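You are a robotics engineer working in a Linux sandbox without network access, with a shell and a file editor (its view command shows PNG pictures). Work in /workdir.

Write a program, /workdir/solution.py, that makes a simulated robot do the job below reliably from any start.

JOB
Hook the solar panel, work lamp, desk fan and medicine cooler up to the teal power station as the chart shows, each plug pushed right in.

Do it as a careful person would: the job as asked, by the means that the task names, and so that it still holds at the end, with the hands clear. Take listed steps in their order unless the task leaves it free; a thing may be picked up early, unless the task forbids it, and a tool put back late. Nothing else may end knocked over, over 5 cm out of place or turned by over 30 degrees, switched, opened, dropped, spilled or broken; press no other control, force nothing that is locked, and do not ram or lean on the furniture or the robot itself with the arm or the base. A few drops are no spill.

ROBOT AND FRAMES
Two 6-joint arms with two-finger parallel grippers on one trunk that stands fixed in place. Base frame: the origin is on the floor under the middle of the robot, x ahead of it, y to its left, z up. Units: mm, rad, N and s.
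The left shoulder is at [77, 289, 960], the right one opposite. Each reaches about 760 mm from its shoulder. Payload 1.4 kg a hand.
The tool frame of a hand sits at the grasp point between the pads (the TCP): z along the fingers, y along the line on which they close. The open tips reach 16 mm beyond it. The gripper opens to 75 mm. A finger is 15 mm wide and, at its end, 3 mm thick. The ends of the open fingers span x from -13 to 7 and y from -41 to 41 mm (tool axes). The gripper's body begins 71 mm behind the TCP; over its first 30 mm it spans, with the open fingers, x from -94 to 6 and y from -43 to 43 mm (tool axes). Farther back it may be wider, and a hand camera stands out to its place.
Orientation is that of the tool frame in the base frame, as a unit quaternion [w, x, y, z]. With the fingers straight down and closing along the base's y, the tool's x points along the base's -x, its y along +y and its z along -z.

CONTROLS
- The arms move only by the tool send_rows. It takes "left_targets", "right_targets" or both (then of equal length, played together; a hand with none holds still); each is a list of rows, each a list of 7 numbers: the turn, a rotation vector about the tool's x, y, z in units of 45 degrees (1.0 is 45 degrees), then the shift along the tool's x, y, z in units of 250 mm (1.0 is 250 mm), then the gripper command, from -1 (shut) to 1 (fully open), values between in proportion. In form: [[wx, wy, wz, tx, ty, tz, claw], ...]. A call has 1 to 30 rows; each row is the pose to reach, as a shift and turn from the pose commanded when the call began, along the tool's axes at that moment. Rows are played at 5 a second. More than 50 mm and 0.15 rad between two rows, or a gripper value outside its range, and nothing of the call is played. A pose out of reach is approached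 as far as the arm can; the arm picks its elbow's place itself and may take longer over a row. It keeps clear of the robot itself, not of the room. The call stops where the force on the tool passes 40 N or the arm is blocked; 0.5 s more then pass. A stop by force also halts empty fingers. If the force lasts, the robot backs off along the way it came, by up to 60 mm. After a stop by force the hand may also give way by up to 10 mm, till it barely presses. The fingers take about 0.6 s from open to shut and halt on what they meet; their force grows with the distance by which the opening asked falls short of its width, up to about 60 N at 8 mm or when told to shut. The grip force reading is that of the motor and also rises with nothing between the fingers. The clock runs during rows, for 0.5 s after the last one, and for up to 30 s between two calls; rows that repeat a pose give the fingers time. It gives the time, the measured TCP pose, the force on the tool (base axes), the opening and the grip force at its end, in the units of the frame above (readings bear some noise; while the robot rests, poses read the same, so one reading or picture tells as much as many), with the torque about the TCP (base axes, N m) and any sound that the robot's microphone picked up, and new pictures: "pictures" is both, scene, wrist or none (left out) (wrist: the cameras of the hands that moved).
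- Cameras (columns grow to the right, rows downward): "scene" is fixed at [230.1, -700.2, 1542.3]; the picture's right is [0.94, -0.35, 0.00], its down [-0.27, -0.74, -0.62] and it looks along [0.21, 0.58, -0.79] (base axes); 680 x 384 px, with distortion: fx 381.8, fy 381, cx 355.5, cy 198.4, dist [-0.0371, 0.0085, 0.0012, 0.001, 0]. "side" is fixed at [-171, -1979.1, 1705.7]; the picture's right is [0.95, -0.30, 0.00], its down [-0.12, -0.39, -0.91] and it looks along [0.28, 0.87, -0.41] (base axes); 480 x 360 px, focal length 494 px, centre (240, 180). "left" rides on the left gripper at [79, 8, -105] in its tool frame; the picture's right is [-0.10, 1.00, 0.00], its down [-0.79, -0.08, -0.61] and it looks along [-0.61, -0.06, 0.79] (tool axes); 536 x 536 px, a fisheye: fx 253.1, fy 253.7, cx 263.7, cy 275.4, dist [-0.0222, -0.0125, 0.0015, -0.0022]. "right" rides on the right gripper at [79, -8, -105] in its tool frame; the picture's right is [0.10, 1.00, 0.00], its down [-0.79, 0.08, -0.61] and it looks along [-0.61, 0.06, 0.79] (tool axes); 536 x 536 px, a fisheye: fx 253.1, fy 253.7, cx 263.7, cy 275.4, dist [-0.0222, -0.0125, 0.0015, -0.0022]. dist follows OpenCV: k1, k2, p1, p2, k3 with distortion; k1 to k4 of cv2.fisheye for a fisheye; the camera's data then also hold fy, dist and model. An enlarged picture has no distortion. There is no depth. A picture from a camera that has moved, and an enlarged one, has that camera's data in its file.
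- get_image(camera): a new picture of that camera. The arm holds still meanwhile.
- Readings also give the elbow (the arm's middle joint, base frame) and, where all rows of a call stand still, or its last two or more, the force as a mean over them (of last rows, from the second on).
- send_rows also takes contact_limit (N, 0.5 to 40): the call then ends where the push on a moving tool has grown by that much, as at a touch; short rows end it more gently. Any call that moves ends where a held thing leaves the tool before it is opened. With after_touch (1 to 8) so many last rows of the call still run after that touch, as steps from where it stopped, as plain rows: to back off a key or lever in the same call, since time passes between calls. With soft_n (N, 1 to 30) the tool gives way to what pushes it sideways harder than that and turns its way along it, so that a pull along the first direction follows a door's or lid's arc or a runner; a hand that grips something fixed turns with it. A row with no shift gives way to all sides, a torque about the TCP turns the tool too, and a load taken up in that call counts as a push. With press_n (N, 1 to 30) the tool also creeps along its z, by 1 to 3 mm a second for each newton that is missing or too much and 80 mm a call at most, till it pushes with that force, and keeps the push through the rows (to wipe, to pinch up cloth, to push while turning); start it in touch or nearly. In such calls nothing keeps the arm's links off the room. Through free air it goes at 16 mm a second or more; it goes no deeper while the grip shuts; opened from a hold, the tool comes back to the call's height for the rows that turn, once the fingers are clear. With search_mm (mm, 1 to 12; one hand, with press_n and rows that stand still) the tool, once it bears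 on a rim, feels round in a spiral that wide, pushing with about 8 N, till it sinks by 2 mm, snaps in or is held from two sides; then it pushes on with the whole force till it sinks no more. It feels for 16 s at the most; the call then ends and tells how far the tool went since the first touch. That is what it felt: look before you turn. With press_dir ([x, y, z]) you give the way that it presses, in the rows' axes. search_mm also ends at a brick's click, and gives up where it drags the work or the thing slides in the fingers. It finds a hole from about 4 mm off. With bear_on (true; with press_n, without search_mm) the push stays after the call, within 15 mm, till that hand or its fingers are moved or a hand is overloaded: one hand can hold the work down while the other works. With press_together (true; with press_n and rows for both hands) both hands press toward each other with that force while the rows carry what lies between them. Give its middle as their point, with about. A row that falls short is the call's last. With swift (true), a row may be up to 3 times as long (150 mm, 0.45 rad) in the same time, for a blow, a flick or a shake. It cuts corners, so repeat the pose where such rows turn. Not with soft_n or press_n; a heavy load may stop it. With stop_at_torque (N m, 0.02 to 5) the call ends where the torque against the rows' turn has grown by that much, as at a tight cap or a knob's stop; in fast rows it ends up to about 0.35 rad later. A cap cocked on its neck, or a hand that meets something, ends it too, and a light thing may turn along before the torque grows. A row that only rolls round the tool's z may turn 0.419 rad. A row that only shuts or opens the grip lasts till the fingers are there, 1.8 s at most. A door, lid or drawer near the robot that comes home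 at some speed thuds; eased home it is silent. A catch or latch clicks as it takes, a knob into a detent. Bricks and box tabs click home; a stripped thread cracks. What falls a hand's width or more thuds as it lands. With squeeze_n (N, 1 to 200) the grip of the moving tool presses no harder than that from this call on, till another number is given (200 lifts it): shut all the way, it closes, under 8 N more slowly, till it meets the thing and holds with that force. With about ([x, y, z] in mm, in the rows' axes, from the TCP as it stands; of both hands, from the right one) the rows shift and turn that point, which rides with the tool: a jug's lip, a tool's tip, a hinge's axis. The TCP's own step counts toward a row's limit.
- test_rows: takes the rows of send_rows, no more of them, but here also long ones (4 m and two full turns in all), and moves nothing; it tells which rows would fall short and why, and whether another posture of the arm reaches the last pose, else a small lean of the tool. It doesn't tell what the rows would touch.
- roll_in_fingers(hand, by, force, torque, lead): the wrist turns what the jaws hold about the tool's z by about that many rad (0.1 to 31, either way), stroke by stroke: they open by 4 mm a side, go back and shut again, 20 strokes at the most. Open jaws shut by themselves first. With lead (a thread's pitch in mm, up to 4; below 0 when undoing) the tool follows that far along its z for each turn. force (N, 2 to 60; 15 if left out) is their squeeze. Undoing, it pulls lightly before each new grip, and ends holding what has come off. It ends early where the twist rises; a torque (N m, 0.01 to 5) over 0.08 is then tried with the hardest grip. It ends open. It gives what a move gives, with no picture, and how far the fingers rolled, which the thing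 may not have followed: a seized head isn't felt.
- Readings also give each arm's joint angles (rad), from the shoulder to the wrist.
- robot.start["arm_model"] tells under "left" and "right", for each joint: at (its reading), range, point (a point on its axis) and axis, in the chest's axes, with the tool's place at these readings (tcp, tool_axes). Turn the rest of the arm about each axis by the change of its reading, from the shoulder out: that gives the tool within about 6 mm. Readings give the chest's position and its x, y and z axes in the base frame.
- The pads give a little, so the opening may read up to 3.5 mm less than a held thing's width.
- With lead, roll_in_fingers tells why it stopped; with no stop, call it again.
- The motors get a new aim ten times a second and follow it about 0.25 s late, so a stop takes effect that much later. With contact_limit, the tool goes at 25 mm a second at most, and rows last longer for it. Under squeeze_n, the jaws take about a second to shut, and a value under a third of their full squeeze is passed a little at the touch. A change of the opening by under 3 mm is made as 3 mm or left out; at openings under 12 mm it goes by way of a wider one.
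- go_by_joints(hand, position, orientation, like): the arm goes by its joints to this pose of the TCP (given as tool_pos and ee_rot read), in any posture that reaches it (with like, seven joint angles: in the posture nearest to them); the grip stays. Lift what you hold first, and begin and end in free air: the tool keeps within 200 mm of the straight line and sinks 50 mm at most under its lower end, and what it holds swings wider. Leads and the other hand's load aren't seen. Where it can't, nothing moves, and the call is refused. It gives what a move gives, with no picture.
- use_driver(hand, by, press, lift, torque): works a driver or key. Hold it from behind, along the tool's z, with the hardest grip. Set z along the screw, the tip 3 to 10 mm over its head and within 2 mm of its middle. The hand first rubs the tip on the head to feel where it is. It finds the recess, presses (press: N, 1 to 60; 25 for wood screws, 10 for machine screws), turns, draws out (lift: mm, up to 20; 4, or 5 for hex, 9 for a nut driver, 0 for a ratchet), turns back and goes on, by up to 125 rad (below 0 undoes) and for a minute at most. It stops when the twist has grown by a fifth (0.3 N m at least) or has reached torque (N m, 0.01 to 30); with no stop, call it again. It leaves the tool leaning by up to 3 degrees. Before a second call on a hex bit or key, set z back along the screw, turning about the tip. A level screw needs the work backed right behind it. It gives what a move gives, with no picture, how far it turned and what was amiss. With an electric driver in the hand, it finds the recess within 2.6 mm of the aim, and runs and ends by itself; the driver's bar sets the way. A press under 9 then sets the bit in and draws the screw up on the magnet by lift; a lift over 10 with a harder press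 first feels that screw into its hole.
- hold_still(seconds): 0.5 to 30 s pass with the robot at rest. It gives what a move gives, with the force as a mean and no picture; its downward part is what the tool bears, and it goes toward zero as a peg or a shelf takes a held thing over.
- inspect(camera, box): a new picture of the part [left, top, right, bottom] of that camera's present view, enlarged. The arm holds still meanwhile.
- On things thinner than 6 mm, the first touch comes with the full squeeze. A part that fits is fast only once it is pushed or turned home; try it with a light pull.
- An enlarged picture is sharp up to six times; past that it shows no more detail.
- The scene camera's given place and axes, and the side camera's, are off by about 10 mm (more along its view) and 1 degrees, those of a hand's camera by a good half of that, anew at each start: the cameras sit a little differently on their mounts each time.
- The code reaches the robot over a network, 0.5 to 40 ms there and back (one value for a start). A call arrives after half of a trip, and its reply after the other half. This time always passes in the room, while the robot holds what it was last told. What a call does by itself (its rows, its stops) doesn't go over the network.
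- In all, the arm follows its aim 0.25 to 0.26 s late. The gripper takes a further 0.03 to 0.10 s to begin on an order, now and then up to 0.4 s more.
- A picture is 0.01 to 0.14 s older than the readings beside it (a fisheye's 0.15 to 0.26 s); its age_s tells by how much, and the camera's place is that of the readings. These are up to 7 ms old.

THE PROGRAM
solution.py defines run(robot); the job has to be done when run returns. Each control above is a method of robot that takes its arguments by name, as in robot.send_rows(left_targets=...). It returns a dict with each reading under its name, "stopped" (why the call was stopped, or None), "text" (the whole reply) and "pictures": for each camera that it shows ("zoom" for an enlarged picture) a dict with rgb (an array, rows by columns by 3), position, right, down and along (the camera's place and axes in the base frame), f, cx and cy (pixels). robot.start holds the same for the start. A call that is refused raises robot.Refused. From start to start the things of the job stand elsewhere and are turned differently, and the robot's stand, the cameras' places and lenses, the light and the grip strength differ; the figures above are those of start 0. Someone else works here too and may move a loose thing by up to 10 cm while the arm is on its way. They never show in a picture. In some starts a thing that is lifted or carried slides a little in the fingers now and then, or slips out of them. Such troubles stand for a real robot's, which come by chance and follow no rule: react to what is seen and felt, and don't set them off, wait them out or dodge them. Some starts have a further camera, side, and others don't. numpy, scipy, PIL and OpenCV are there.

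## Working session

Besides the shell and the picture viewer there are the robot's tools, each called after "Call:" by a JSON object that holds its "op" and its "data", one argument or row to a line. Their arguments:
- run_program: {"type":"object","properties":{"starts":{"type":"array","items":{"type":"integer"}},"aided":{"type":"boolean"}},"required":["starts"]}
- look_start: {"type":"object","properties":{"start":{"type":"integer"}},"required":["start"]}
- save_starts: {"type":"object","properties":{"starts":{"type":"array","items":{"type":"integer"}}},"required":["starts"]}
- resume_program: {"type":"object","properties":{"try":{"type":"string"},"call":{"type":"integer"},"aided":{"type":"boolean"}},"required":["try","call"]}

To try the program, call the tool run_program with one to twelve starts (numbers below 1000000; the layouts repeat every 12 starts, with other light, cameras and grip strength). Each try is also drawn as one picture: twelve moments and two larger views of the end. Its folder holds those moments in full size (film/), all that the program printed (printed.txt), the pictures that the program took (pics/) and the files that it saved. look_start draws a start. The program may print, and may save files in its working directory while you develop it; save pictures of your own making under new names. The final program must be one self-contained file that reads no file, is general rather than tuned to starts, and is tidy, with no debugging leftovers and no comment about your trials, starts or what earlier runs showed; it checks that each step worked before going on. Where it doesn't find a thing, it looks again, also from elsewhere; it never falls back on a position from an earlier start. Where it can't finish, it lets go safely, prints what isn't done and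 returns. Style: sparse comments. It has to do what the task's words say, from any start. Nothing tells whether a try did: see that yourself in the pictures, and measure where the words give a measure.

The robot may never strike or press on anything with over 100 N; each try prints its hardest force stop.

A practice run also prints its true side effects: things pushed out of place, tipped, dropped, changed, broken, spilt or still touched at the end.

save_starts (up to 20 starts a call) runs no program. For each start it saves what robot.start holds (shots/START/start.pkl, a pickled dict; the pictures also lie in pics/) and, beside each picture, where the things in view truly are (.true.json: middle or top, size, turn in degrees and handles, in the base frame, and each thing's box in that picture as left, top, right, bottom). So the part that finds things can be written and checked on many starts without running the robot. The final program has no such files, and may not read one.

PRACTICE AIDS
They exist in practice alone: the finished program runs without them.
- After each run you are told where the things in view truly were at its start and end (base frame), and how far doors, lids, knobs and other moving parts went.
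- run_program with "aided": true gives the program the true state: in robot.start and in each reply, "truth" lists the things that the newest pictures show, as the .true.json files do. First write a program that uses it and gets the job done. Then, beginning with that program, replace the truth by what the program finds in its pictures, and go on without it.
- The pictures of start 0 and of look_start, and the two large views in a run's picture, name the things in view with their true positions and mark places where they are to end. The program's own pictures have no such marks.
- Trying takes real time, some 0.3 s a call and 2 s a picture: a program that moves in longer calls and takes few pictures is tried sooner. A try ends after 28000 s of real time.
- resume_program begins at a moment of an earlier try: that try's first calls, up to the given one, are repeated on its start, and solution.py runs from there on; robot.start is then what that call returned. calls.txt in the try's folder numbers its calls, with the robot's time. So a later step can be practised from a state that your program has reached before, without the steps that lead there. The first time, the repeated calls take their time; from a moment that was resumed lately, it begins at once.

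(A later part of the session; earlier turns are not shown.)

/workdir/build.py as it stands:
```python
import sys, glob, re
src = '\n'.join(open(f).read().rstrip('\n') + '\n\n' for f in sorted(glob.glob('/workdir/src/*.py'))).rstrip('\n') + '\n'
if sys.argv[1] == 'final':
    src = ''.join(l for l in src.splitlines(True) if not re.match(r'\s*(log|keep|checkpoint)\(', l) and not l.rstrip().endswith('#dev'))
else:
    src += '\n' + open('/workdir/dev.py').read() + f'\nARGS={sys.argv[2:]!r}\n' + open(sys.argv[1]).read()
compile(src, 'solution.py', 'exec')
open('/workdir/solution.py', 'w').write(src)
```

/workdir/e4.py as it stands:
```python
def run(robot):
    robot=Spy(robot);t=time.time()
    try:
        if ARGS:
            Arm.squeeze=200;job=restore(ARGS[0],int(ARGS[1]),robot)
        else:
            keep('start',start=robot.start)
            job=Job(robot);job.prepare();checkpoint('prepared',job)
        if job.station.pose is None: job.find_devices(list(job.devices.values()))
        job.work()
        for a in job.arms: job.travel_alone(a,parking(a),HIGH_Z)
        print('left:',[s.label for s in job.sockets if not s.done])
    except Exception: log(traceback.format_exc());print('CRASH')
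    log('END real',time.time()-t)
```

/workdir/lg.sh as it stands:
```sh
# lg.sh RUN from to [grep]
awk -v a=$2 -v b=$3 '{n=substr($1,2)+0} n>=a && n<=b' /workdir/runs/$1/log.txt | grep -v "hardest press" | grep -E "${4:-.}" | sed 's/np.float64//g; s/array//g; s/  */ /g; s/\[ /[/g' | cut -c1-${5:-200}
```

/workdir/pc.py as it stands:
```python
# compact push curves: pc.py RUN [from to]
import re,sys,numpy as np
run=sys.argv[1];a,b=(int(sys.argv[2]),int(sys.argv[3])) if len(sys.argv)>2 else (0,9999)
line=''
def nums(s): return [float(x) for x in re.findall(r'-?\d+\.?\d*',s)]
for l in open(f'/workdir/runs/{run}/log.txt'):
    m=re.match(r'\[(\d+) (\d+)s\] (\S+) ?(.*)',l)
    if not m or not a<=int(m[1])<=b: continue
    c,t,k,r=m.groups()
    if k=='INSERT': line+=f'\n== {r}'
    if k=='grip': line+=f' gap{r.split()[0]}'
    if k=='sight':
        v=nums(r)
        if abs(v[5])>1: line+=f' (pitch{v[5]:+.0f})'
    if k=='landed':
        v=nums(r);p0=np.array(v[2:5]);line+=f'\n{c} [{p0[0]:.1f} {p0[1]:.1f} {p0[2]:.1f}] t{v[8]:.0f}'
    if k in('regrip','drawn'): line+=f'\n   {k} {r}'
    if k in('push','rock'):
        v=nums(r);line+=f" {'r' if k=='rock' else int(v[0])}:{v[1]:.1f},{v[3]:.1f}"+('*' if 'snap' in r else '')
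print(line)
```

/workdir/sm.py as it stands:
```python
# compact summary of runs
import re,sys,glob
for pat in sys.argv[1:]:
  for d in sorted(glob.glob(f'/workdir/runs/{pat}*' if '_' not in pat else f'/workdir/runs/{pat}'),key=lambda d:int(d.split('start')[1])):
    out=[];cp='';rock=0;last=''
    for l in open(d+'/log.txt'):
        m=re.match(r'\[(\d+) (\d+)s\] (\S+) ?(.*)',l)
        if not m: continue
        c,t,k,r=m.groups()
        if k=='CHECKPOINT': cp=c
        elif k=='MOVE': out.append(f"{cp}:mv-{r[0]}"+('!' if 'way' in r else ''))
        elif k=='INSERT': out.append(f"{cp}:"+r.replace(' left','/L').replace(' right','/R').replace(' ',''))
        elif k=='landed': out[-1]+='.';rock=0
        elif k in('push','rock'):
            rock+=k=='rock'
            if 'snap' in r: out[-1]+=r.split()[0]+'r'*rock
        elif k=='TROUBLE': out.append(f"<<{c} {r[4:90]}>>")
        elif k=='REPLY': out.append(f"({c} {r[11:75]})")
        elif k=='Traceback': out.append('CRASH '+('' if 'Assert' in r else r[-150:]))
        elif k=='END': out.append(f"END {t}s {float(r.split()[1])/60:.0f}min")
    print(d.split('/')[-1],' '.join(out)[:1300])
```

```bash
cd /workdir && sed -n 78,145p src/d_plugs.py; cat ed.py; python3 build.py e4.py
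```

```text
        wide = [i for i in range(5) if spread[i] > 1.5]
        grid = np.zeros((9 ** len(wide), 5))
        grid[:, wide] = np.array(np.meshgrid(*[np.linspace(-1.6, 1.6, 9)] * len(wide))).reshape(len(wide), len(grid)).T
        u = min(grid, key=lambda u: cost(u, 1.2))
        for reach in (1.0, 0.5):
            simplex = u + np.vstack([np.zeros(5), np.diag(np.minimum(reach / spread, 1))])
            u = minimize(cost, u, (reach,), "Nelder-Mead", options=dict(initial_simplex=simplex, maxfev=200)).x
        strength, length = edges(u * spread, 0.8)
        return Plug(self.colour, self.kind, pose_at(u * spread), strength @ length / max(length.sum(), 20))

    def clear_in_hand(self, view, hand):
        """The camera sits beside the gap, so one finger hides the front of a held plug."""
        side = np.sign(carry(inv(hand), view.pose[:3, 3])[1])
        inner = KINDS[self.kind][0] / 2 - 1.2
        finger = [(6, side * y, z) for y in (inner, inner + 9) for z in (-25, 8)]
        clear = np.ones_like(view.clear)
        return cv2.fillConvexPoly(clear, cv2.convexHull(view.pixels(carry(hand, finger)).astype(np.int32)), 0)


class TopView:
    """The table from straight above, 1 mm a pixel: rows are x, columns y."""

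    def __init__(self, views, area=AREA):
        self.corner = np.array(area[0], int)
        (x0, y0), (x1, y1) = np.array(area, int)
        self.grid = np.mgrid[x0:x1, y0:y1, MAT_Z + 5:MAT_Z + 6].transpose(1, 2, 3, 0)[:, :, 0]
        total, weights = 0, 1e-30
        for view in views:
            pixels = view.pixels(self.grid)
            steep = unit(view.pose[:3, 3] - self.grid)[..., 2] * view.shows(pixels)
            weight = (steep * (steep > 0.5))[..., None] ** 30
            total, weights = total + weight * balanced(lookup(view.rgb, pixels), steep > 0.7), weights + weight
        self.seen = weights[..., 0] > 1e-20
        nearest = ndimage.distance_transform_edt(~self.seen, return_distances=False, return_indices=True)
        self.rgb = (total / weights).astype(np.float32)[tuple(nearest)]
        self.maps = {name: value * self.seen for name, value in colour_maps(self.rgb).items()}

    def at(self, image, points):
        return lookup(image, (np.asarray(points)[..., :2] - self.corner)[..., ::-1])

    def others(self, colour):
        return np.max([image for name, image in self.maps.items() if name != colour], 0)

    def plugs(self, colour, allowed=True):
        """The places that look most like a plug of this colour, best first."""
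        image = self.maps[colour]
        spots = self.grid[::2, ::2][((blur(image, 4) > 0.3) & allowed)[::2, ::2]]
        if not len(spots):
            return []
        headings = np.arange(-180, 180, 10) * DEG
        turns = np.array([turn([0, 0, heading])[:2, :2] for heading in headings], np.float32)

        def mean(xs, ys):
            offsets = np.array([(x, y) for x in xs for y in ys], np.float32) @ turns.transpose(0, 2, 1)
            return self.at(image, spots[:, None, None, :2] + offsets).mean(2)

        length = range(-12, 13, 4)
        flanks = np.minimum(mean(length, [-5]), mean(length, [5]))
        ends = np.minimum(mean([-12, -8], [-4, 0, 4]), mean([8, 12], [-4, 0, 4]))
        ground = mean(length, [-13, 13]) + mean([-21], [-8, 8]) / 2 + mean([19, 27], [-5, 0, 5]) / 2
        scores = 0.55 * flanks + 0.3 * ends + 0.15 * mean([-17, -22, -27, -32], [0]) - 0.4 * ground
        best, found = scores.max(1), []
        kind = "round" if colour in ("yellow", "red") else "slim"
        while len(found) < 4 and best.max() > 0.25:
            i = best.argmax()
            found.append(Plug(colour, kind, lying(kind, spots[i], headings[scores[i].argmax()]), best[i]))
            best[norm((carry(inv(found[-1].pose), spots)[:, :2] + [BODY / 2, 0]) / [28, 12], axis=1) < 1] = 0
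        return found
def edit(name,*pairs):
    import glob
    p=glob.glob(f'/workdir/src/{name}_*.py')[0] if len(name)==1 else '/workdir/'+name;s=open(p).read()
    for pr in pairs:
        if len(pr)==3:
            a=s.index(pr[0]);b=s.index(pr[1],a) if pr[1] else len(s);s=s[:a]+pr[2]+s[b:]
        else:
            assert pr[0] in s,pr[0]
            s=s.replace(*pr)
    open(p,'w').write(s)
```

Call:
{"op": "run_program", "data": {
  "starts": [0,1,2,3,4,5,6,7,8,9,10,11]
}}

```text
start 0: the program ran to its end; ended at 1207 s after 609 calls; force stops 0; side effects: none; picture: runs/022_start0/film.png
truly, at the start (base frame, mm): yellow lead middle [366.0, -251.0, 744.0]; yellow round plug middle [376.0, -63.0, 748.0], turned -3.0 degrees; yellow round plug middle [356.0, -440.0, 748.0], turned 177.0 degrees; white lead middle [448.0, -234.0, 744.0]; white slim plug middle [435.0, -47.0, 747.0], turned 4.0 degrees; white wide plug middle [460.0, -423.0, 747.0], turned -176.0 degrees; blue lead middle [433.0, 201.0, 744.0]; blue wide plug middle [418.0, 389.0, 747.0], turned 5.0 degrees; blue slim plug middle [448.0, 14.0, 747.0], turned -176.0 degrees; red lead middle [332.0, 199.0, 744.0]; red round plug middle [331.0, 388.0, 748.0], turned 0.0 degrees; red round plug middle [332.0, 10.0, 748.0], turned -180.0 degrees; work lamp middle [596.0, 151.0, 814.0], turned -98.0 degrees; teal power station middle [611.0, -28.0, 819.0], turned -91.0 degrees; solar panel middle [631.0, 302.0, 883.0], turned -90.0 degrees; desk fan middle [586.0, -214.0, 827.0], turned -89.0 degrees
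truly, at the end (base frame, mm): yellow lead middle [440.0, 187.0, 759.0]; yellow round plug middle [530.0, 272.0, 780.0], turned -90.0 degrees; yellow round plug middle [533.0, 49.0, 779.0], turned -92.0 degrees; white lead middle [438.0, 125.0, 760.0]; white slim plug middle [525.0, 162.0, 779.0], turned -100.0 degrees; white wide plug middle [532.0, 0.0, 780.0], turned -92.0 degrees; blue lead middle [421.0, -171.0, 748.0]; blue wide plug middle [427.0, 3.0, 747.0], turned -2.0 degrees; blue slim plug middle [447.0, -271.0, 748.0], turned -65.0 degrees; red lead middle [447.0, -186.0, 758.0]; red round plug middle [530.0, -101.0, 780.0], turned -91.0 degrees; red round plug middle [500.0, -333.0, 780.0], turned -90.0 degrees; desk fan middle [586.0, -214.0, 827.0], turned -89.0 degrees; medicine cooler middle [600.0, -353.0, 804.0], turned -90.0 degrees; teal power station middle [611.0, -28.0, 819.0], turned -91.0 degrees; gauze box middle [410.0, -585.0, 759.0], turned 3.0 degrees
CRASH

start 1: the program ran to its end; ended at 1146 s after 575 calls; force stops 0; side effects: none; picture: runs/022_start1/film.png
truly, at the start (base frame, mm): yellow lead middle [350.0, -252.0, 744.0]; yellow round plug middle [351.0, -63.0, 748.0], turned 0.0 degrees; yellow round plug middle [349.0, -441.0, 748.0], turned 180.0 degrees; white lead middle [425.0, -243.0, 744.0]; white slim plug middle [428.0, -56.0, 747.0], turned -1.0 degrees; white wide plug middle [422.0, -432.0, 747.0], turned 179.0 degrees; blue lead middle [421.0, 198.0, 744.0]; blue wide plug middle [418.0, 387.0, 747.0], turned 1.0 degrees; blue slim plug middle [424.0, 11.0, 747.0], turned -179.0 degrees; red lead middle [353.0, 196.0, 744.0]; red round plug middle [355.0, 385.0, 748.0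], turned -1.0 degrees; red round plug middle [350.0, 7.0, 748.0], turned 179.0 degrees; teal power station middle [579.0, -30.0, 819.0], turned -90.0 degrees; desk fan middle [592.0, -212.0, 827.0], turned -86.0 degrees; work lamp middle [613.0, 138.0, 814.0], turned -90.0 degrees; medicine cooler middle [598.0, -370.0, 804.0], turned -92.0 degrees
truly, at the end (base frame, mm): yellow lead middle [431.0, 192.0, 759.0]; yellow round plug middle [535.0, 275.0, 779.0], turned -92.0 degrees; yellow round plug middle [499.0, 44.0, 780.0], turned -90.0 degrees; white lead middle [431.0, 116.0, 760.0]; white slim plug middle [542.0, 139.0, 780.0], turned -91.0 degrees; white wide plug middle [499.0, -6.0, 780.0], turned -90.0 degrees; blue lead middle [412.0, -105.0, 760.0]; blue wide plug middle [500.0, -56.0, 779.0], turned -90.0 degrees; blue slim plug middle [520.0, -216.0, 779.0], turned -87.0 degrees; red lead middle [424.0, -198.0, 759.0]; red round plug middle [500.0, -106.0, 779.0], turned -89.0 degrees; red round plug middle [499.0, -347.0, 780.0], turned -92.0 degrees; gauze box middle [410.0, -585.0, 759.0], turned 3.0 degrees; medicine cooler middle [598.0, -370.0, 804.0], turned -92.0 degrees; penlight box middle [405.0, -665.0, 757.0], turned 1.0 degrees; solar panel middle [637.0, 301.0, 883.0], turned -93.0 degrees
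left: []

start 2: the program ran to its end; ended at 1305 s after 674 calls; force stops 0; side effects: none; picture: runs/022_start2/film.png
truly, at the start (base frame, mm): yellow lead middle [346.0, -223.0, 744.0]; yellow round plug middle [337.0, -34.0, 748.0], turned 3.0 degrees; yellow round plug middle [355.0, -412.0, 748.0], turned -177.0 degrees; white lead middle [462.0, -173.0, 744.0]; white slim plug middle [457.0, 14.0, 747.0], turned 2.0 degrees; white wide plug middle [468.0, -362.0, 747.0], turned -178.0 degrees; blue lead middle [413.0, 206.0, 744.0]; blue wide plug middle [417.0, 395.0, 747.0], turned -1.0 degrees; blue slim plug middle [409.0, 18.0, 747.0], turned 179.0 degrees; red lead middle [393.0, 143.0, 746.0]; red round plug middle [450.0, 317.0, 748.0], turned -7.0 degrees; red round plug middle [402.0, -58.0, 748.0], turned 173.0 degrees; teal power station middle [601.0, -24.0, 819.0], turned -96.0 degrees; desk fan middle [570.0, -210.0, 827.0], turned -90.0 degrees; work lamp middle [621.0, 163.0, 814.0], turned -90.0 degrees; solar panel middle [639.0, 307.0, 883.0], turned -89.0 degrees
truly, at the end (base frame, mm): yellow lead middle [446.0, 202.0, 759.0]; yellow round plug middle [538.0, 276.0, 780.0], turned -90.0 degrees; yellow round plug middle [529.0, 59.0, 779.0], turned -96.0 degrees; white lead middle [448.0, 135.0, 760.0]; white slim plug middle [551.0, 163.0, 780.0], turned -91.0 degrees; white wide plug middle [525.0, 9.0, 780.0], turned -96.0 degrees; blue lead middle [439.0, -155.0, 767.0]; blue wide plug middle [519.0, -41.0, 780.0], turned -96.0 degrees; blue slim plug middle [498.0, -209.0, 781.0], turned -95.0 degrees; red lead middle [429.0, -192.0, 758.0]; red round plug middle [514.0, -91.0, 780.0],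 turned -95.0 degrees; red round plug middle [500.0, -333.0, 779.0], turned -91.0 degrees; gauze box middle [410.0, -585.0, 759.0], turned 3.0 degrees; medicine cooler middle [600.0, -353.0, 804.0], turned -90.0 degrees; penlight box middle [405.0, -665.0, 757.0], turned 1.0 degrees; solar panel middle [639.0, 307.0, 883.0], turned -89.0 degrees
left: []

start 3: the program ran to its end; ended at 1236 s after 613 calls; force stops 0; side effects: none; picture: runs/022_start3/film.png
truly, at the start (base frame, mm): yellow lead middle [377.0, -285.0, 744.0]; yellow round plug middle [402.0, -98.0, 748.0], turned -7.0 degrees; yellow round plug middle [353.0, -473.0, 748.0], turned 172.0 degrees; white lead middle [444.0, -301.0, 744.0]; white slim plug middle [438.0, -114.0, 747.0], turned 2.0 degrees; white wide plug middle [449.0, -490.0, 747.0], turned -178.0 degrees; blue lead middle [446.0, 141.0, 744.0]; blue wide plug middle [439.0, 330.0, 747.0], turned 2.0 degrees; blue slim plug middle [452.0, -47.0, 747.0], turned -178.0 degrees; red lead middle [350.0, 143.0, 744.0]; red round plug middle [359.0, 332.0, 748.0], turned -3.0 degrees; red round plug middle [341.0, -46.0, 748.0], turned 177.0 degrees; desk fan middle [579.0, -260.0, 827.0], turned -89.0 degrees; teal power station middle [599.0, -74.0, 819.0], turned -95.0 degrees; medicine cooler middle [603.0, -412.0, 804.0], turned -96.0 degrees; work lamp middle [570.0, 103.0, 814.0], turned -90.0 degrees
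truly, at the end (base frame, mm): yellow lead middle [430.0, 150.0, 759.0]; yellow round plug middle [506.0, 228.0, 780.0], turned -94.0 degrees; yellow round plug middle [527.0, 8.0, 780.0], turned -96.0 degrees; white lead middle [416.0, 71.0, 760.0]; white slim plug middle [499.0, 103.0, 780.0], turned -90.0 degrees; white wide plug middle [522.0, -42.0, 780.0], turned -95.0 degrees; blue lead middle [421.0, -135.0, 760.0]; blue wide plug middle [518.0, -92.0, 780.0], turned -95.0 degrees; blue slim plug middle [508.0, -261.0, 779.0], turned -89.0 degrees; red lead middle [429.0, -228.0, 757.0]; red round plug middle [513.0, -142.0, 779.0], turned -94.0 degrees; red round plug middle [506.0, -381.0, 780.0], turned -97.0 degrees; medicine cooler middle [603.0, -412.0, 804.0], turned -96.0 degrees; gauze box middle [410.0, -635.0, 759.0], turned 3.0 degrees; desk fan middle [579.0, -260.0, 827.0], turned -89.0 degrees; solar panel middle [610.0, 250.0, 883.0], turned -95.0 degrees
left: []

start 4: the program ran to its end; ended at 1197 s after 611 calls; force stops 0; side effects: none; picture: runs/022_start4/film.png
truly, at the start (base frame, mm): yellow lead middle [391.0, -158.0, 748.0]; yellow round plug middle [410.0, 29.0, 748.0], turned -5.0 degrees; yellow round plug middle [381.0, -349.0, 748.0], turned 179.0 degrees; white lead middle [380.0, -249.0, 744.0]; white slim plug middle [395.0, -65.0, 747.0], turned -6.0 degrees; white wide plug middle [374.0, -438.0, 747.0], turned 177.0 degrees; blue lead middle [347.0, 93.0, 744.0]; blue wide plug middle [340.0, 284.0, 747.0], turned 1.0 degrees; blue slim plug middle [347.0, -94.0, 747.0], turned 179.0 degrees; red lead middle [383.0, 170.0, 746.0]; red round plug middle [405.0, 354.0, 748.0],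 turned -8.0 degrees; red round plug middle [349.0, -8.0, 748.0], turned 165.0 degrees; desk fan middle [560.0, -202.0, 827.0], turned -98.0 degrees; work lamp middle [533.0, 157.0, 814.0], turned -88.0 degrees; teal power station middle [542.0, -14.0, 819.0], turned -88.0 degrees; medicine cooler middle [584.0, -356.0, 804.0], turned -93.0 degrees
truly, at the end (base frame, mm): yellow lead middle [405.0, 201.0, 760.0]; yellow round plug middle [523.0, 273.0, 779.0], turned -80.0 degrees; yellow round plug middle [459.0, 59.0, 779.0], turned -89.0 degrees; white lead middle [369.0, 95.0, 752.0]; white slim plug middle [463.0, 154.0, 780.0], turned -88.0 degrees; white wide plug middle [380.0, -83.0, 747.0], turned -160.0 degrees; blue lead middle [340.0, 92.0, 744.0]; blue wide plug middle [340.0, 284.0, 747.0], turned 1.0 degrees; blue slim plug middle [328.0, -96.0, 747.0], turned 178.0 degrees; red lead middle [390.0, -186.0, 760.0]; red round plug middle [464.0, -91.0, 779.0], turned -89.0 degrees; red round plug middle [486.0, -331.0, 780.0], turned -93.0 degrees; teal power station middle [542.0, -14.0, 819.0], turned -88.0 degrees; desk fan middle [560.0, -202.0, 827.0], turned -98.0 degrees; work lamp middle [533.0, 157.0, 814.0], turned -88.0 degrees; medicine cooler middle [584.0, -356.0, 804.0], turned -93.0 degrees
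CRASH

start 5: the program ran to its end; ended at 1185 s after 597 calls; force stops 0; side effects: none; picture: runs/022_start5/film.png
truly, at the start (base frame, mm): yellow lead middle [361.0, -301.0, 744.0]; yellow round plug middle [370.0, -112.0, 748.0], turned -3.0 degrees; yellow round plug middle [352.0, -490.0, 748.0], turned 177.0 degrees; white lead middle [437.0, -241.0, 744.0]; white slim plug middle [459.0, -55.0, 747.0], turned -7.0 degrees; white wide plug middle [415.0, -429.0, 747.0], turned 173.0 degrees; blue lead middle [424.0, 129.0, 744.0]; blue wide plug middle [424.0, 318.0, 747.0], turned 0.0 degrees; blue slim plug middle [424.0, -59.0, 747.0], turned 180.0 degrees; red lead middle [365.0, 139.0, 744.0]; red round plug middle [338.0, 326.0, 748.0], turned 8.0 degrees; red round plug middle [392.0, -48.0, 748.0], turned -172.0 degrees; desk fan middle [579.0, -262.0, 827.0], turned -91.0 degrees; teal power station middle [579.0, -78.0, 819.0], turned -88.0 degrees; medicine cooler middle [615.0, -415.0, 804.0], turned -91.0 degrees; work lamp middle [585.0, 94.0, 814.0], turned -94.0 degrees
truly, at the end (base frame, mm): yellow lead middle [421.0, 138.0, 758.0]; yellow round plug middle [516.0, 227.0, 780.0], turned -94.0 degrees; yellow round plug middle [497.0, -6.0, 779.0], turned -89.0 degrees; white lead middle [416.0, 66.0, 759.0]; white slim plug middle [514.0, 99.0, 780.0], turned -94.0 degrees; white wide plug middle [499.0, -56.0, 780.0], turned -88.0 degrees; blue lead middle [433.0, -194.0, 769.0]; blue wide plug middle [501.0, -106.0, 779.0], turned -88.0 degrees; blue slim plug middle [507.0, -261.0, 781.0], turned -93.0 degrees; red lead middle [426.0, -249.0, 758.0]; red round plug middle [503.0, -156.0, 779.0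], turned -87.0 degrees; red round plug middle [516.0, -393.0, 780.0], turned -92.0 degrees; desk fan middle [579.0, -262.0, 827.0], turned -91.0 degrees; gauze box middle [410.0, -635.0, 759.0], turned 3.0 degrees; medicine cooler middle [615.0, -415.0, 804.0], turned -91.0 degrees; solar panel middle [619.0, 250.0, 883.0], turned -94.0 degrees
left: []

start 6: the program ran to its end; ended at 1228 s after 625 calls; force stops 0; side effects: none; picture: runs/022_start6/film.png
truly, at the start (base frame, mm): yellow lead middle [391.0, -353.0, 744.0]; yellow round plug middle [389.0, -164.0, 748.0], turned 1.0 degrees; yellow round plug middle [394.0, -543.0, 748.0], turned -179.0 degrees; white lead middle [461.0, -351.0, 744.0]; white slim plug middle [468.0, -163.0, 747.0], turned -2.0 degrees; white wide plug middle [454.0, -540.0, 747.0], turned 178.0 degrees; blue lead middle [436.0, 98.0, 744.0]; blue wide plug middle [426.0, 287.0, 747.0], turned 3.0 degrees; blue slim plug middle [445.0, -89.0, 747.0], turned -177.0 degrees; red lead middle [336.0, 98.0, 744.0]; red round plug middle [338.0, 287.0, 748.0], turned 0.0 degrees; red round plug middle [335.0, -91.0, 748.0], turned 180.0 degrees; work lamp middle [585.0, 45.0, 814.0], turned -96.0 degrees; teal power station middle [580.0, -125.0, 819.0], turned -90.0 degrees; desk fan middle [611.0, -307.0, 827.0], turned -93.0 degrees; solar panel middle [605.0, 201.0, 883.0], turned -84.0 degrees
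truly, at the end (base frame, mm): yellow lead middle [413.0, 85.0, 758.0]; yellow round plug middle [508.0, 161.0, 779.0], turned -84.0 degrees; yellow round plug middle [500.0, -50.0, 779.0], turned -91.0 degrees; white lead middle [420.0, 25.0, 758.0]; white slim plug middle [514.0, 52.0, 779.0], turned -98.0 degrees; white wide plug middle [500.0, -100.0, 779.0], turned -90.0 degrees; blue lead middle [423.0, -196.0, 762.0]; blue wide plug middle [500.0, -150.0, 780.0], turned -90.0 degrees; blue slim plug middle [540.0, -303.0, 779.0], turned -92.0 degrees; red lead middle [446.0, -301.0, 757.0]; red round plug middle [500.0, -200.0, 780.0], turned -89.0 degrees; red round plug middle [536.0, -438.0, 780.0], turned -89.0 degrees; desk fan middle [611.0, -307.0, 827.0], turned -93.0 degrees; medicine cooler middle [636.0, -455.0, 804.0], turned -89.0 degrees; gauze box middle [410.0, -685.0, 759.0], turned 3.0 degrees; solar panel middle [605.0, 201.0, 883.0], turned -84.0 degrees
left: []

start 7: the program ran to its end; ended at 1285 s after 656 calls; force stops 0; side effects: none; picture: runs/022_start7/film.png
truly, at the start (base frame, mm): yellow lead middle [303.0, -356.0, 744.0]; yellow round plug middle [304.0, -167.0, 748.0], turned 0.0 degrees; yellow round plug middle [302.0, -546.0, 748.0], turned 180.0 degrees; white lead middle [402.0, -330.0, 744.0]; white slim plug middle [410.0, -143.0, 747.0], turned -2.0 degrees; white wide plug middle [395.0, -519.0, 747.0], turned 178.0 degrees; blue lead middle [367.0, 91.0, 744.0]; blue wide plug middle [363.0, 280.0, 747.0], turned 1.0 degrees; blue slim plug middle [370.0, -96.0, 747.0], turned -179.0 degrees; red lead middle [319.0, 59.0, 744.0]; red round plug middle [302.0, 247.0, 748.0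], turned 5.0 degrees; red round plug middle [336.0, -130.0, 748.0], turned -175.0 degrees; desk fan middle [520.0, -310.0, 827.0], turned -90.0 degrees; work lamp middle [520.0, 53.0, 814.0], turned -90.0 degrees; medicine cooler middle [580.0, -457.0, 804.0], turned -83.0 degrees; teal power station middle [550.0, -130.0, 819.0], turned -88.0 degrees
truly, at the end (base frame, mm): yellow lead middle [391.0, 84.0, 758.0]; yellow round plug middle [490.0, 170.0, 780.0], turned -92.0 degrees; yellow round plug middle [467.0, -58.0, 780.0], turned -89.0 degrees; white lead middle [369.0, 12.0, 760.0]; white slim plug middle [448.0, 54.0, 779.0], turned -95.0 degrees; white wide plug middle [469.0, -109.0, 780.0], turned -88.0 degrees; blue lead middle [367.0, -192.0, 760.0]; blue wide plug middle [471.0, -158.0, 780.0], turned -88.0 degrees; blue slim plug middle [449.0, -310.0, 780.0], turned -90.0 degrees; red lead middle [392.0, -307.0, 757.0]; red round plug middle [473.0, -209.0, 779.0], turned -87.0 degrees; red round plug middle [478.0, -449.0, 779.0], turned -84.0 degrees; desk fan middle [520.0, -310.0, 827.0], turned -90.0 degrees; medicine cooler middle [580.0, -457.0, 804.0], turned -83.0 degrees; gauze box middle [360.0, -685.0, 759.0], turned 3.0 degrees; solar panel middle [593.0, 195.0, 883.0], turned -93.0 degrees
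left: []

start 8: the program ran to its end; ended at 1250 s after 644 calls; force stops 0; side effects: none; picture: runs/022_start8/film.png
truly, at the start (base frame, mm): yellow lead middle [314.0, -253.0, 744.0]; yellow round plug middle [289.0, -65.0, 748.0], turned 8.0 degrees; yellow round plug middle [339.0, -440.0, 748.0], turned -172.0 degrees; white lead middle [393.0, -231.0, 744.0]; white slim plug middle [398.0, -43.0, 747.0], turned -2.0 degrees; white wide plug middle [387.0, -419.0, 747.0], turned 178.0 degrees; blue lead middle [374.0, 203.0, 744.0]; blue wide plug middle [383.0, 392.0, 747.0], turned -3.0 degrees; blue slim plug middle [364.0, 16.0, 747.0], turned 177.0 degrees; red lead middle [292.0, 189.0, 744.0]; red round plug middle [294.0, 378.0, 748.0], turned -1.0 degrees; red round plug middle [290.0, 0.0, 748.0], turned 179.0 degrees; desk fan middle [569.0, -222.0, 827.0], turned -98.0 degrees; work lamp middle [540.0, 145.0, 814.0], turned -91.0 degrees; teal power station middle [527.0, -31.0, 819.0], turned -88.0 degrees; medicine cooler middle [578.0, -374.0, 804.0], turned -95.0 degrees
truly, at the end (base frame, mm): yellow lead middle [369.0, 187.0, 759.0]; yellow round plug middle [464.0, 268.0, 780.0], turned -91.0 degrees; yellow round plug middle [445.0, 43.0, 779.0], turned -89.0 degrees; white lead middle [367.0, 113.0, 760.0]; white slim plug middle [469.0, 146.0, 780.0], turned -91.0 degrees; white wide plug middle [447.0, -8.0, 780.0], turned -88.0 degrees; blue lead middle [376.0, -106.0, 764.0]; blue wide plug middle [447.0, -58.0, 780.0], turned -89.0 degrees; blue slim plug middle [499.0, -213.0, 780.0], turned -98.0 degrees; red lead middle [383.0, -200.0, 759.0]; red round plug middle [450.0, -108.0, 780.0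], turned -88.0 degrees; red round plug middle [481.0, -345.0, 780.0], turned -95.0 degrees; gauze box middle [360.0, -585.0, 759.0], turned 3.0 degrees; medicine cooler middle [578.0, -374.0, 804.0], turned -95.0 degrees; solar panel middle [567.0, 297.0, 883.0], turned -91.0 degrees; desk fan middle [570.0, -222.0, 827.0], turned -98.0 degrees
left: []

start 9: the program ran to its end; ended at 403 s after 225 calls; force stops 0; side effects: none; picture: runs/022_start9/film.png
truly, at the start (base frame, mm): yellow lead middle [347.0, -347.0, 744.0]; yellow round plug middle [345.0, -158.0, 748.0], turned 1.0 degrees; yellow round plug middle [350.0, -537.0, 748.0], turned -179.0 degrees; white lead middle [414.0, -344.0, 744.0]; white slim plug middle [411.0, -156.0, 747.0], turned 1.0 degrees; white wide plug middle [417.0, -533.0, 747.0], turned -179.0 degrees; blue lead middle [466.0, 102.0, 744.0]; blue wide plug middle [468.0, 291.0, 747.0], turned -1.0 degrees; blue slim plug middle [464.0, -86.0, 747.0], turned 179.0 degrees; red lead middle [387.0, 102.0, 744.0]; red round plug middle [380.0, 291.0, 748.0], turned 2.0 degrees; red round plug middle [393.0, -87.0, 748.0], turned -178.0 degrees; desk fan middle [564.0, -309.0, 827.0], turned -89.0 degrees; work lamp middle [607.0, 52.0, 814.0], turned -95.0 degrees; teal power station middle [616.0, -126.0, 819.0], turned -90.0 degrees; medicine cooler middle [600.0, -453.0, 804.0], turned -90.0 degrees
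truly, at the end (base frame, mm): yellow lead middle [348.0, 133.0, 727.0]; yellow round plug middle [537.0, 161.0, 779.0], turned -74.0 degrees; yellow round plug middle [259.0, 120.0, 585.0], turned 23.0 degrees; white lead middle [414.0, -344.0, 744.0]; white slim plug middle [411.0, -156.0, 747.0], turned 1.0 degrees; white wide plug middle [417.0, -533.0, 747.0], turned -179.0 degrees; blue lead middle [466.0, 102.0, 744.0]; blue wide plug middle [468.0, 291.0, 747.0], turned -1.0 degrees; blue slim plug middle [464.0, -86.0, 747.0], turned 179.0 degrees; red lead middle [387.0, 102.0, 744.0]; red round plug middle [380.0, 291.0, 748.0], turned 2.0 degrees; red round plug middle [394.0, -87.0, 748.0], turned -178.0 degrees; solar panel middle [625.0, 219.0, 883.0], turned -73.0 degrees; work lamp middle [607.0, 52.0, 814.0], turned -95.0 degrees; desk fan middle [564.0, -309.0, 827.0], turned -89.0 degrees; medicine cooler middle [600.0, -453.0, 804.0], turned -90.0 degrees
CRASH

start 10: the program ran to its end; ended at 1479 s after 764 calls; force stops 0; side effects: none; picture: runs/022_start10/film.png
truly, at the start (base frame, mm): yellow lead middle [346.0, -177.0, 744.0]; yellow round plug middle [337.0, 12.0, 748.0], turned 3.0 degrees; yellow round plug middle [355.0, -366.0, 748.0], turned -177.0 degrees; white lead middle [450.0, -189.0, 744.0]; white slim plug middle [439.0, -1.0, 747.0], turned 3.0 degrees; white wide plug middle [460.0, -377.0, 747.0], turned -177.0 degrees; blue lead middle [449.0, 248.0, 744.0]; blue wide plug middle [459.0, 436.0, 747.0], turned -3.0 degrees; blue slim plug middle [438.0, 60.0, 747.0], turned 177.0 degrees; red lead middle [368.0, 194.0, 744.0]; red round plug middle [355.0, 383.0, 748.0], turned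 4.0 degrees; red round plug middle [381.0, 5.0, 748.0], turned -176.0 degrees; desk fan middle [586.0, -154.0, 827.0], turned -88.0 degrees; work lamp middle [570.0, 203.0, 814.0], turned -90.0 degrees; teal power station middle [588.0, 32.0, 819.0], turned -86.0 degrees; medicine cooler middle [611.0, -310.0, 804.0], turned -91.0 degrees
truly, at the end (base frame, mm): yellow lead middle [414.0, 241.0, 760.0]; yellow round plug middle [501.0, 336.0, 779.0], turned -90.0 degrees; yellow round plug middle [503.0, 100.0, 780.0], turned -86.0 degrees; white lead middle [407.0, 161.0, 759.0]; white slim plug middle [499.0, 203.0, 780.0], turned -90.0 degrees; white wide plug middle [507.0, 50.0, 780.0], turned -85.0 degrees; blue lead middle [416.0, -43.0, 759.0]; blue wide plug middle [510.0, 0.0, 779.0], turned -86.0 degrees; blue slim plug middle [515.0, -156.0, 779.0], turned -88.0 degrees; red lead middle [427.0, -141.0, 760.0]; red round plug middle [514.0, -50.0, 779.0], turned -85.0 degrees; red round plug middle [511.0, -288.0, 779.0], turned -92.0 degrees; gauze box middle [410.0, -535.0, 759.0], turned 3.0 degrees; solar panel middle [602.0, 367.0, 883.0], turned -89.0 degrees; penlight box middle [405.0, -615.0, 757.0], turned 1.0 degrees; medicine cooler middle [611.0, -310.0, 804.0], turned -91.0 degrees
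left: []

start 11: the program ran to its end; ended at 1126 s after 567 calls; force stops 0; side effects: none; picture: runs/022_start11/film.png
truly, at the start (base frame, mm): yellow lead middle [316.0, -352.0, 744.0]; yellow round plug middle [346.0, -166.0, 748.0], turned -9.0 degrees; yellow round plug middle [285.0, -539.0, 748.0], turned 171.0 degrees; white lead middle [394.0, -331.0, 744.0]; white slim plug middle [405.0, -144.0, 747.0], turned -3.0 degrees; white wide plug middle [384.0, -520.0, 747.0], turned 177.0 degrees; blue lead middle [367.0, 90.0, 744.0]; blue wide plug middle [371.0, 279.0, 747.0], turned -1.0 degrees; blue slim plug middle [362.0, -98.0, 747.0], turned 179.0 degrees; red lead middle [329.0, 97.0, 744.0]; red round plug middle [327.0, 286.0, 748.0], turned 0.0 degrees; red round plug middle [330.0, -92.0, 748.0], turned -180.0 degrees; desk fan middle [520.0, -310.0, 827.0], turned -90.0 degrees; teal power station middle [530.0, -125.0, 819.0], turned -90.0 degrees; medicine cooler middle [556.0, -454.0, 804.0], turned -95.0 degrees; work lamp middle [520.0, 53.0, 814.0], turned -90.0 degrees
truly, at the end (base frame, mm): yellow lead middle [370.0, 91.0, 757.0]; yellow round plug middle [467.0, 173.0, 780.0], turned -89.0 degrees; yellow round plug middle [450.0, -50.0, 780.0], turned -91.0 degrees; white lead middle [355.0, 16.0, 760.0]; white slim plug middle [449.0, 53.0, 780.0], turned -90.0 degrees; white wide plug middle [450.0, -100.0, 780.0], turned -90.0 degrees; blue lead middle [387.0, -247.0, 772.0]; blue wide plug middle [449.0, -150.0, 780.0], turned -91.0 degrees; blue slim plug middle [449.0, -310.0, 780.0], turned -90.0 degrees; red lead middle [384.0, -283.0, 758.0]; red round plug middle [449.0, -200.0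, 779.0], turned -89.0 degrees; red round plug middle [459.0, -426.0, 780.0], turned -95.0 degrees; desk fan middle [520.0, -310.0, 827.0], turned -90.0 degrees; medicine cooler middle [556.0, -454.0, 804.0], turned -95.0 degrees; gauze box middle [360.0, -685.0, 759.0], turned 3.0 degrees; solar panel middle [567.0, 204.0, 883.0], turned -89.0 degrees
left: []
```

```bash
cd /workdir; python3 sm.py 022
```

```text
022_start0 62:mv-y 86:SOLAROUT/L.17rrrrrrrr 149:SOLARIN/L.19rrr 193:mv-r 215:12VIN/R.19rrr 261:12VOUT/R.17rrr 303:mv-w 329:LAMP5V/L.15r 373:mv-b! 394:USB1/L.17rrr 437:mv-b 462:FAN5V/R.. <<523 plug slipped out of the right hand>> 523:mv-b <<543 fingers did not close on the blue plug alone>> 545:mv-b <<563 fingers did not close on the blue plug alone>> 565:mv-b <<585 fingers did not close on the blue plug alone>> 587:mv-b <<607 fingers did not close on the blue plug alone>> CRASH  END 1207s 22min
022_start1 62:mv-y 86:SOLAROUT/L.15rrr 132:SOLARIN/L.15 171:mv-r 194:12VIN/R.17rr 238:12VOUT/R.15r 279:mv-w 304:LAMP5V/L.17rrr 349:mv-b! 369:USB1/L.15r 420:mv-b 445:FAN5V/R.17rrrr 493:USB2/R.15rrrrrrrrrr END 1146s 21min
022_start2 62:mv-y 85:SOLAROUT/L.15rr 128:SOLARIN/L.9rrrrr 182:mv-r 205:12VIN/R.15rrrrrrrrrrrrrrrrrrrrrrrrrr 315:12VOUT/R.21rrrrrrrrr 376:mv-w 401:LAMP5V/L..17rr 465:USB1/L.15rrr <<510 left arm was held up>> 510:mv-b 535:FAN5V/R.19rrrrr 584:USB2/R...15rrr END 1306s 26min
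022_start3 62:mv-y 88:SOLAROUT/L.19rrrrr 137:mv-y 159:SOLARIN/L.19rrrrrrrr 218:mv-r 243:12VIN/R.15r 286:12VOUT/R.19rrr 332:mv-w 356:LAMP5V/R..17rrrr 419:mv-b! 441:USB1/L.15rr 482:mv-b 507:FAN5V/R.19rrrr 554:USB2/R.17rr END 1236s 23min
022_start4 62:mv-y 86:SOLAROUT/L.29rrrrrrrrrrrrr 159:mv-y 180:SOLARIN/L.15rrrrrrrrrrrrrrr 261:mv-r 283:12VIN/R.17rr 330:12VOUT/R.19rrrrrrrrrrrrrrrrrr 416:mv-w <<436 thing is in the way beside the white plug>> 438:mv-w <<457 thing is in the way beside the white plug>> 459:mv-w (479 'stopped in row 13 (left hand): the held thing left the tool; th) <<480 plug slipped out of the left hand>> 482:mv-w 506:LAMP5V/L..21rrrrrr 573:mv-w <<589 thing is in the way beside the white plug>> 591:mv-w <<609 thing is in the way beside the white plug>> CRASH  END 1197s 23min
022_start5 62:mv-y 86:SOLAROUT/L.15r 130:SOLARIN/L.21rrrrrrrr 188:mv-r 211:12VIN/R.17r 254:12VOUT/R.19rrrrrrrrr 315:mv-w 339:LAMP5V/L.17rrrr 385:mv-b! 405:USB1/L.15r 445:mv-b 469:FAN5V/R.17rr 514:USB2/R.17rrrrrrrrrr END 1185s 22min
022_start6 62:mv-y 86:SOLAROUT/L.15rr 130:SOLARIN/L.15r 172:mv-r 196:12VIN/R.17rrrrrr 256:12VOUT/R.19rrrrrrrr 315:mv-w 341:LAMP5V/R.15 384:mv-b! <<399 thing is in the way beside the blue plug>> 401:mv-b! (420 'stopped in row 6 (right hand): the held thing left the tool; th) <<421 plug slipped out of the right hand>> 423:mv-w 443:USB1/L.15r 485:mv-b 510:FAN5V/R.12rrrr 564:USB2/R.19rrr END 1228s 23min
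022_start7 62:mv-y 85:SOLAROUT/L.15r 129:SOLARIN/L.23rrrrrrrrr 193:mv-r 215:12VIN/R.17rr 258:12VOUT/R.19rrrrrrrrrrrrrrrrrrrr 345:mv-w 369:LAMP5V/L.15r 413:mv-b! 433:USB1/L. <<477 white plug has turned in the fingers>> 480:USB1/R.17rr 524:mv-b 549:FAN5V/R.17rrrr 596:USB2/R.15r END 1285s 25min
022_start8 62:mv-y 86:SOLAROUT/L.17rrrr 131:SOLARIN/L.15r 173:mv-r 196:12VIN/R.17rr 240:12VOUT/R.15r 279:mv-w 305:LAMP5V/L.21rrrrrr 354:mv-b! 373:USB1/L.19rrrr 419:mv-b 443:FAN5V/R.... <<527 blue plug did not go into FAN 5 V>> 530:FAN5V/R.15rrr 579:USB2/R.17rrrr END 1250s 25min
022_start9 62:mv-y 85:SOLAROUT/L.17rrrrrrr <<161 oose yellow plug was found>> <<178 oose yellow plug was found>> <<194 oose yellow plug was found>> <<209 oose yellow plug was found>> <<225 oose yellow plug was found>> CRASH  END 403s 7min
022_start10 62:mv-y 86:SOLAROUT/L.19rrrrrrrrrrrrrrrrrrrrrrrrr 193:mv-y 213:SOLARIN/L.15r 254:mv-r 277:12VIN/R.23rrrrrrrrrrr 345:12VOUT/R.17r 388:mv-w 412:LAMP5V/L.15rrr 456:mv-b! 478:USB1/L.15r 518:mv-b 542:FAN5V/R.... <<631 blue plug did not go into FAN 5 V>> 634:FAN5V/R.19rrrrr 685:USB2/R.12rrrrrrrr END 1479s 28min
022_start11 62:mv-y 86:SOLAROUT/R.15 127:SOLARIN/L.15r 169:mv-r 194:12VIN/R.17r 237:12VOUT/R.29rrrrrrrrrrrrrrr 309:mv-w 333:LAMP5V/R.17rr 379:mv-b! 399:USB1/L.15r 440:mv-b 463:FAN5V/R.15rr 507:USB2/R.17r END 1126s 21min
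```

```bash
cd /workdir && bash lg.sh 022_start9 60 165 | grep -v -E "push|rock" | head -60; python3 pc.py 022_start9 | cut -c1-900
```

```text
[62 101s] place power station (([546.61, -127.1 ]), -2, (0.93))
[62 101s] place solar panel (([547.85, 161.96]), 0, (0.88))
[62 101s] place work lamp (([549.92, 54.79]), 0, (0.95))
[62 101s] place desk fan (([505.46, -311.43]), 0, (0.98))
[62 101s] place medicine cooler (([508.51, -432.82]), 0, (0.97))
[62 101s] CHECKPOINT SOLAR OUT
[74 125s] examine yellow [342. -156.] 1.0 -> [342.25 -157.08 748.54] 90 1.0 [('round', (0.89))] 
[76 130s] examine yellow [344. -536.] 1.0 -> [343.36 -534.64 748.52] -90 1.0 [('round', (0.9))] 
[76 130s] MOVE yellow round 
[76 130s] plan right to [342. 300.33] 60 merit 56.99 tail [342.53 -97.67] tool z [-0.16 0.64 -0.75] 18
[79 139s] down [-0.62 0.26 0.27] [-0.04 0.04 -0.3 ]
[80 141s] grip 11.5 [-0.05 -0.15 -0.48]
[85 156s] CHECKPOINT SOLAR OUT
[97 184s] examine yellow [282. -82.] 1.0 -> [280.92 -80.77 748.52] -77 0.99 [('round', (0.89))] 
[100 190s] examine yellow [340. 296.] 0.75 -> [339.25 299.23 748.52] 61 0.89 [('round', (0.9))] 
[100 190s] INSERT SOLAR OUT left
[104 196s] ray SOLAR OUT 0.94
[104 196s] ray SOLAR OUT 0.85
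[104 196s] measure SOLAR OUT [549.55 164.22 776.14] [1.7 2.26 -1.36] 16.21 0.89
[107 203s] down [0.54 0.76 2.35] [-0.22 -0.09 -0.23]
[109 208s] flat [0.03 0.94 0.48] [-0.48 -0.16 -0.05] [0.71 1.08 6.11] 12.4
[110 209s] grip 11.5 [-0.75 0.7 0.27]
[112 214s] sight 0.87 [0.15 -0.1 -1.28 -0. 0.38 -0.76]
[112 214s] follow -1.59 -0.6 0.94
[113 217s] rehearsal [-10.85 0.07 -0.42]
[114 217s] sight 0.88 [-0.02 -0.01 -0.08 -0. 0.01 -0.19]
[114 217s] follow 0.61 -0.31 0.96
[115 220s] rehearsal [-6.34 -0.04 0.55]
[116 222s] approach [1.23 1.3 -1.11]
[117 225s] approach [1.61 1.07 -0.79]
[117 225s] landed (0, 0) [1.61 1.07 -0.79] [0.09 0.13 -0.12] tilt 46.95 clear 4.78
[131 249s] regrip ((8.37328997392455), (0.11722575543521202)) [11.28 1.89 1.69] 11.7
[145 272s] ray SOLAR OUT 0.06
[145 272s] CHECKPOINT SOLAR IN
[157 295s] examine yellow [274. 112.] 0.43 -> [263.54 120.69 748.5 ] -178 0.32 [('round', (0.49))] 
[159 297s] examine yellow [270. 80.] 0.32 -> [270.47 76.66 748.48] -80 0.32 [('round', (0.29))] crowded
[161 300s] examine yellow [402. 148.] 0.29 -> [406.05 148.6 748.55] -145 0.29 [('round', (0.34))] 
[161 300s] TROUBLE no loose yellow plug was found
[161 300s] CHECKPOINT SOLAR IN
 gap11.5
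== SOLAR OUT left gap11.5
117 [1.6 1.1 -0.8] t47 6:2.6,-0.0 9:3.5,-0.2 12:4.8,-0.3 15:5.9,-0.7 r:6.7,-1.4 17:7.3,-2.0 r:7.8,-3.1 19:7.6,-3.2 r:7.7,-3.7
   regrip ((8.37328997392455), (0.11722575543521202)) [11.28 1.89 1.69] 11.7 6:9.3,1.4 9:9.4,1.3 r:9.4,1.3 12:9.5,0.9 r:9.7,0.9 15:9.6,0.8 r:10.9,0.7 17:11.0,0.6 r:13.2,0.6*
```

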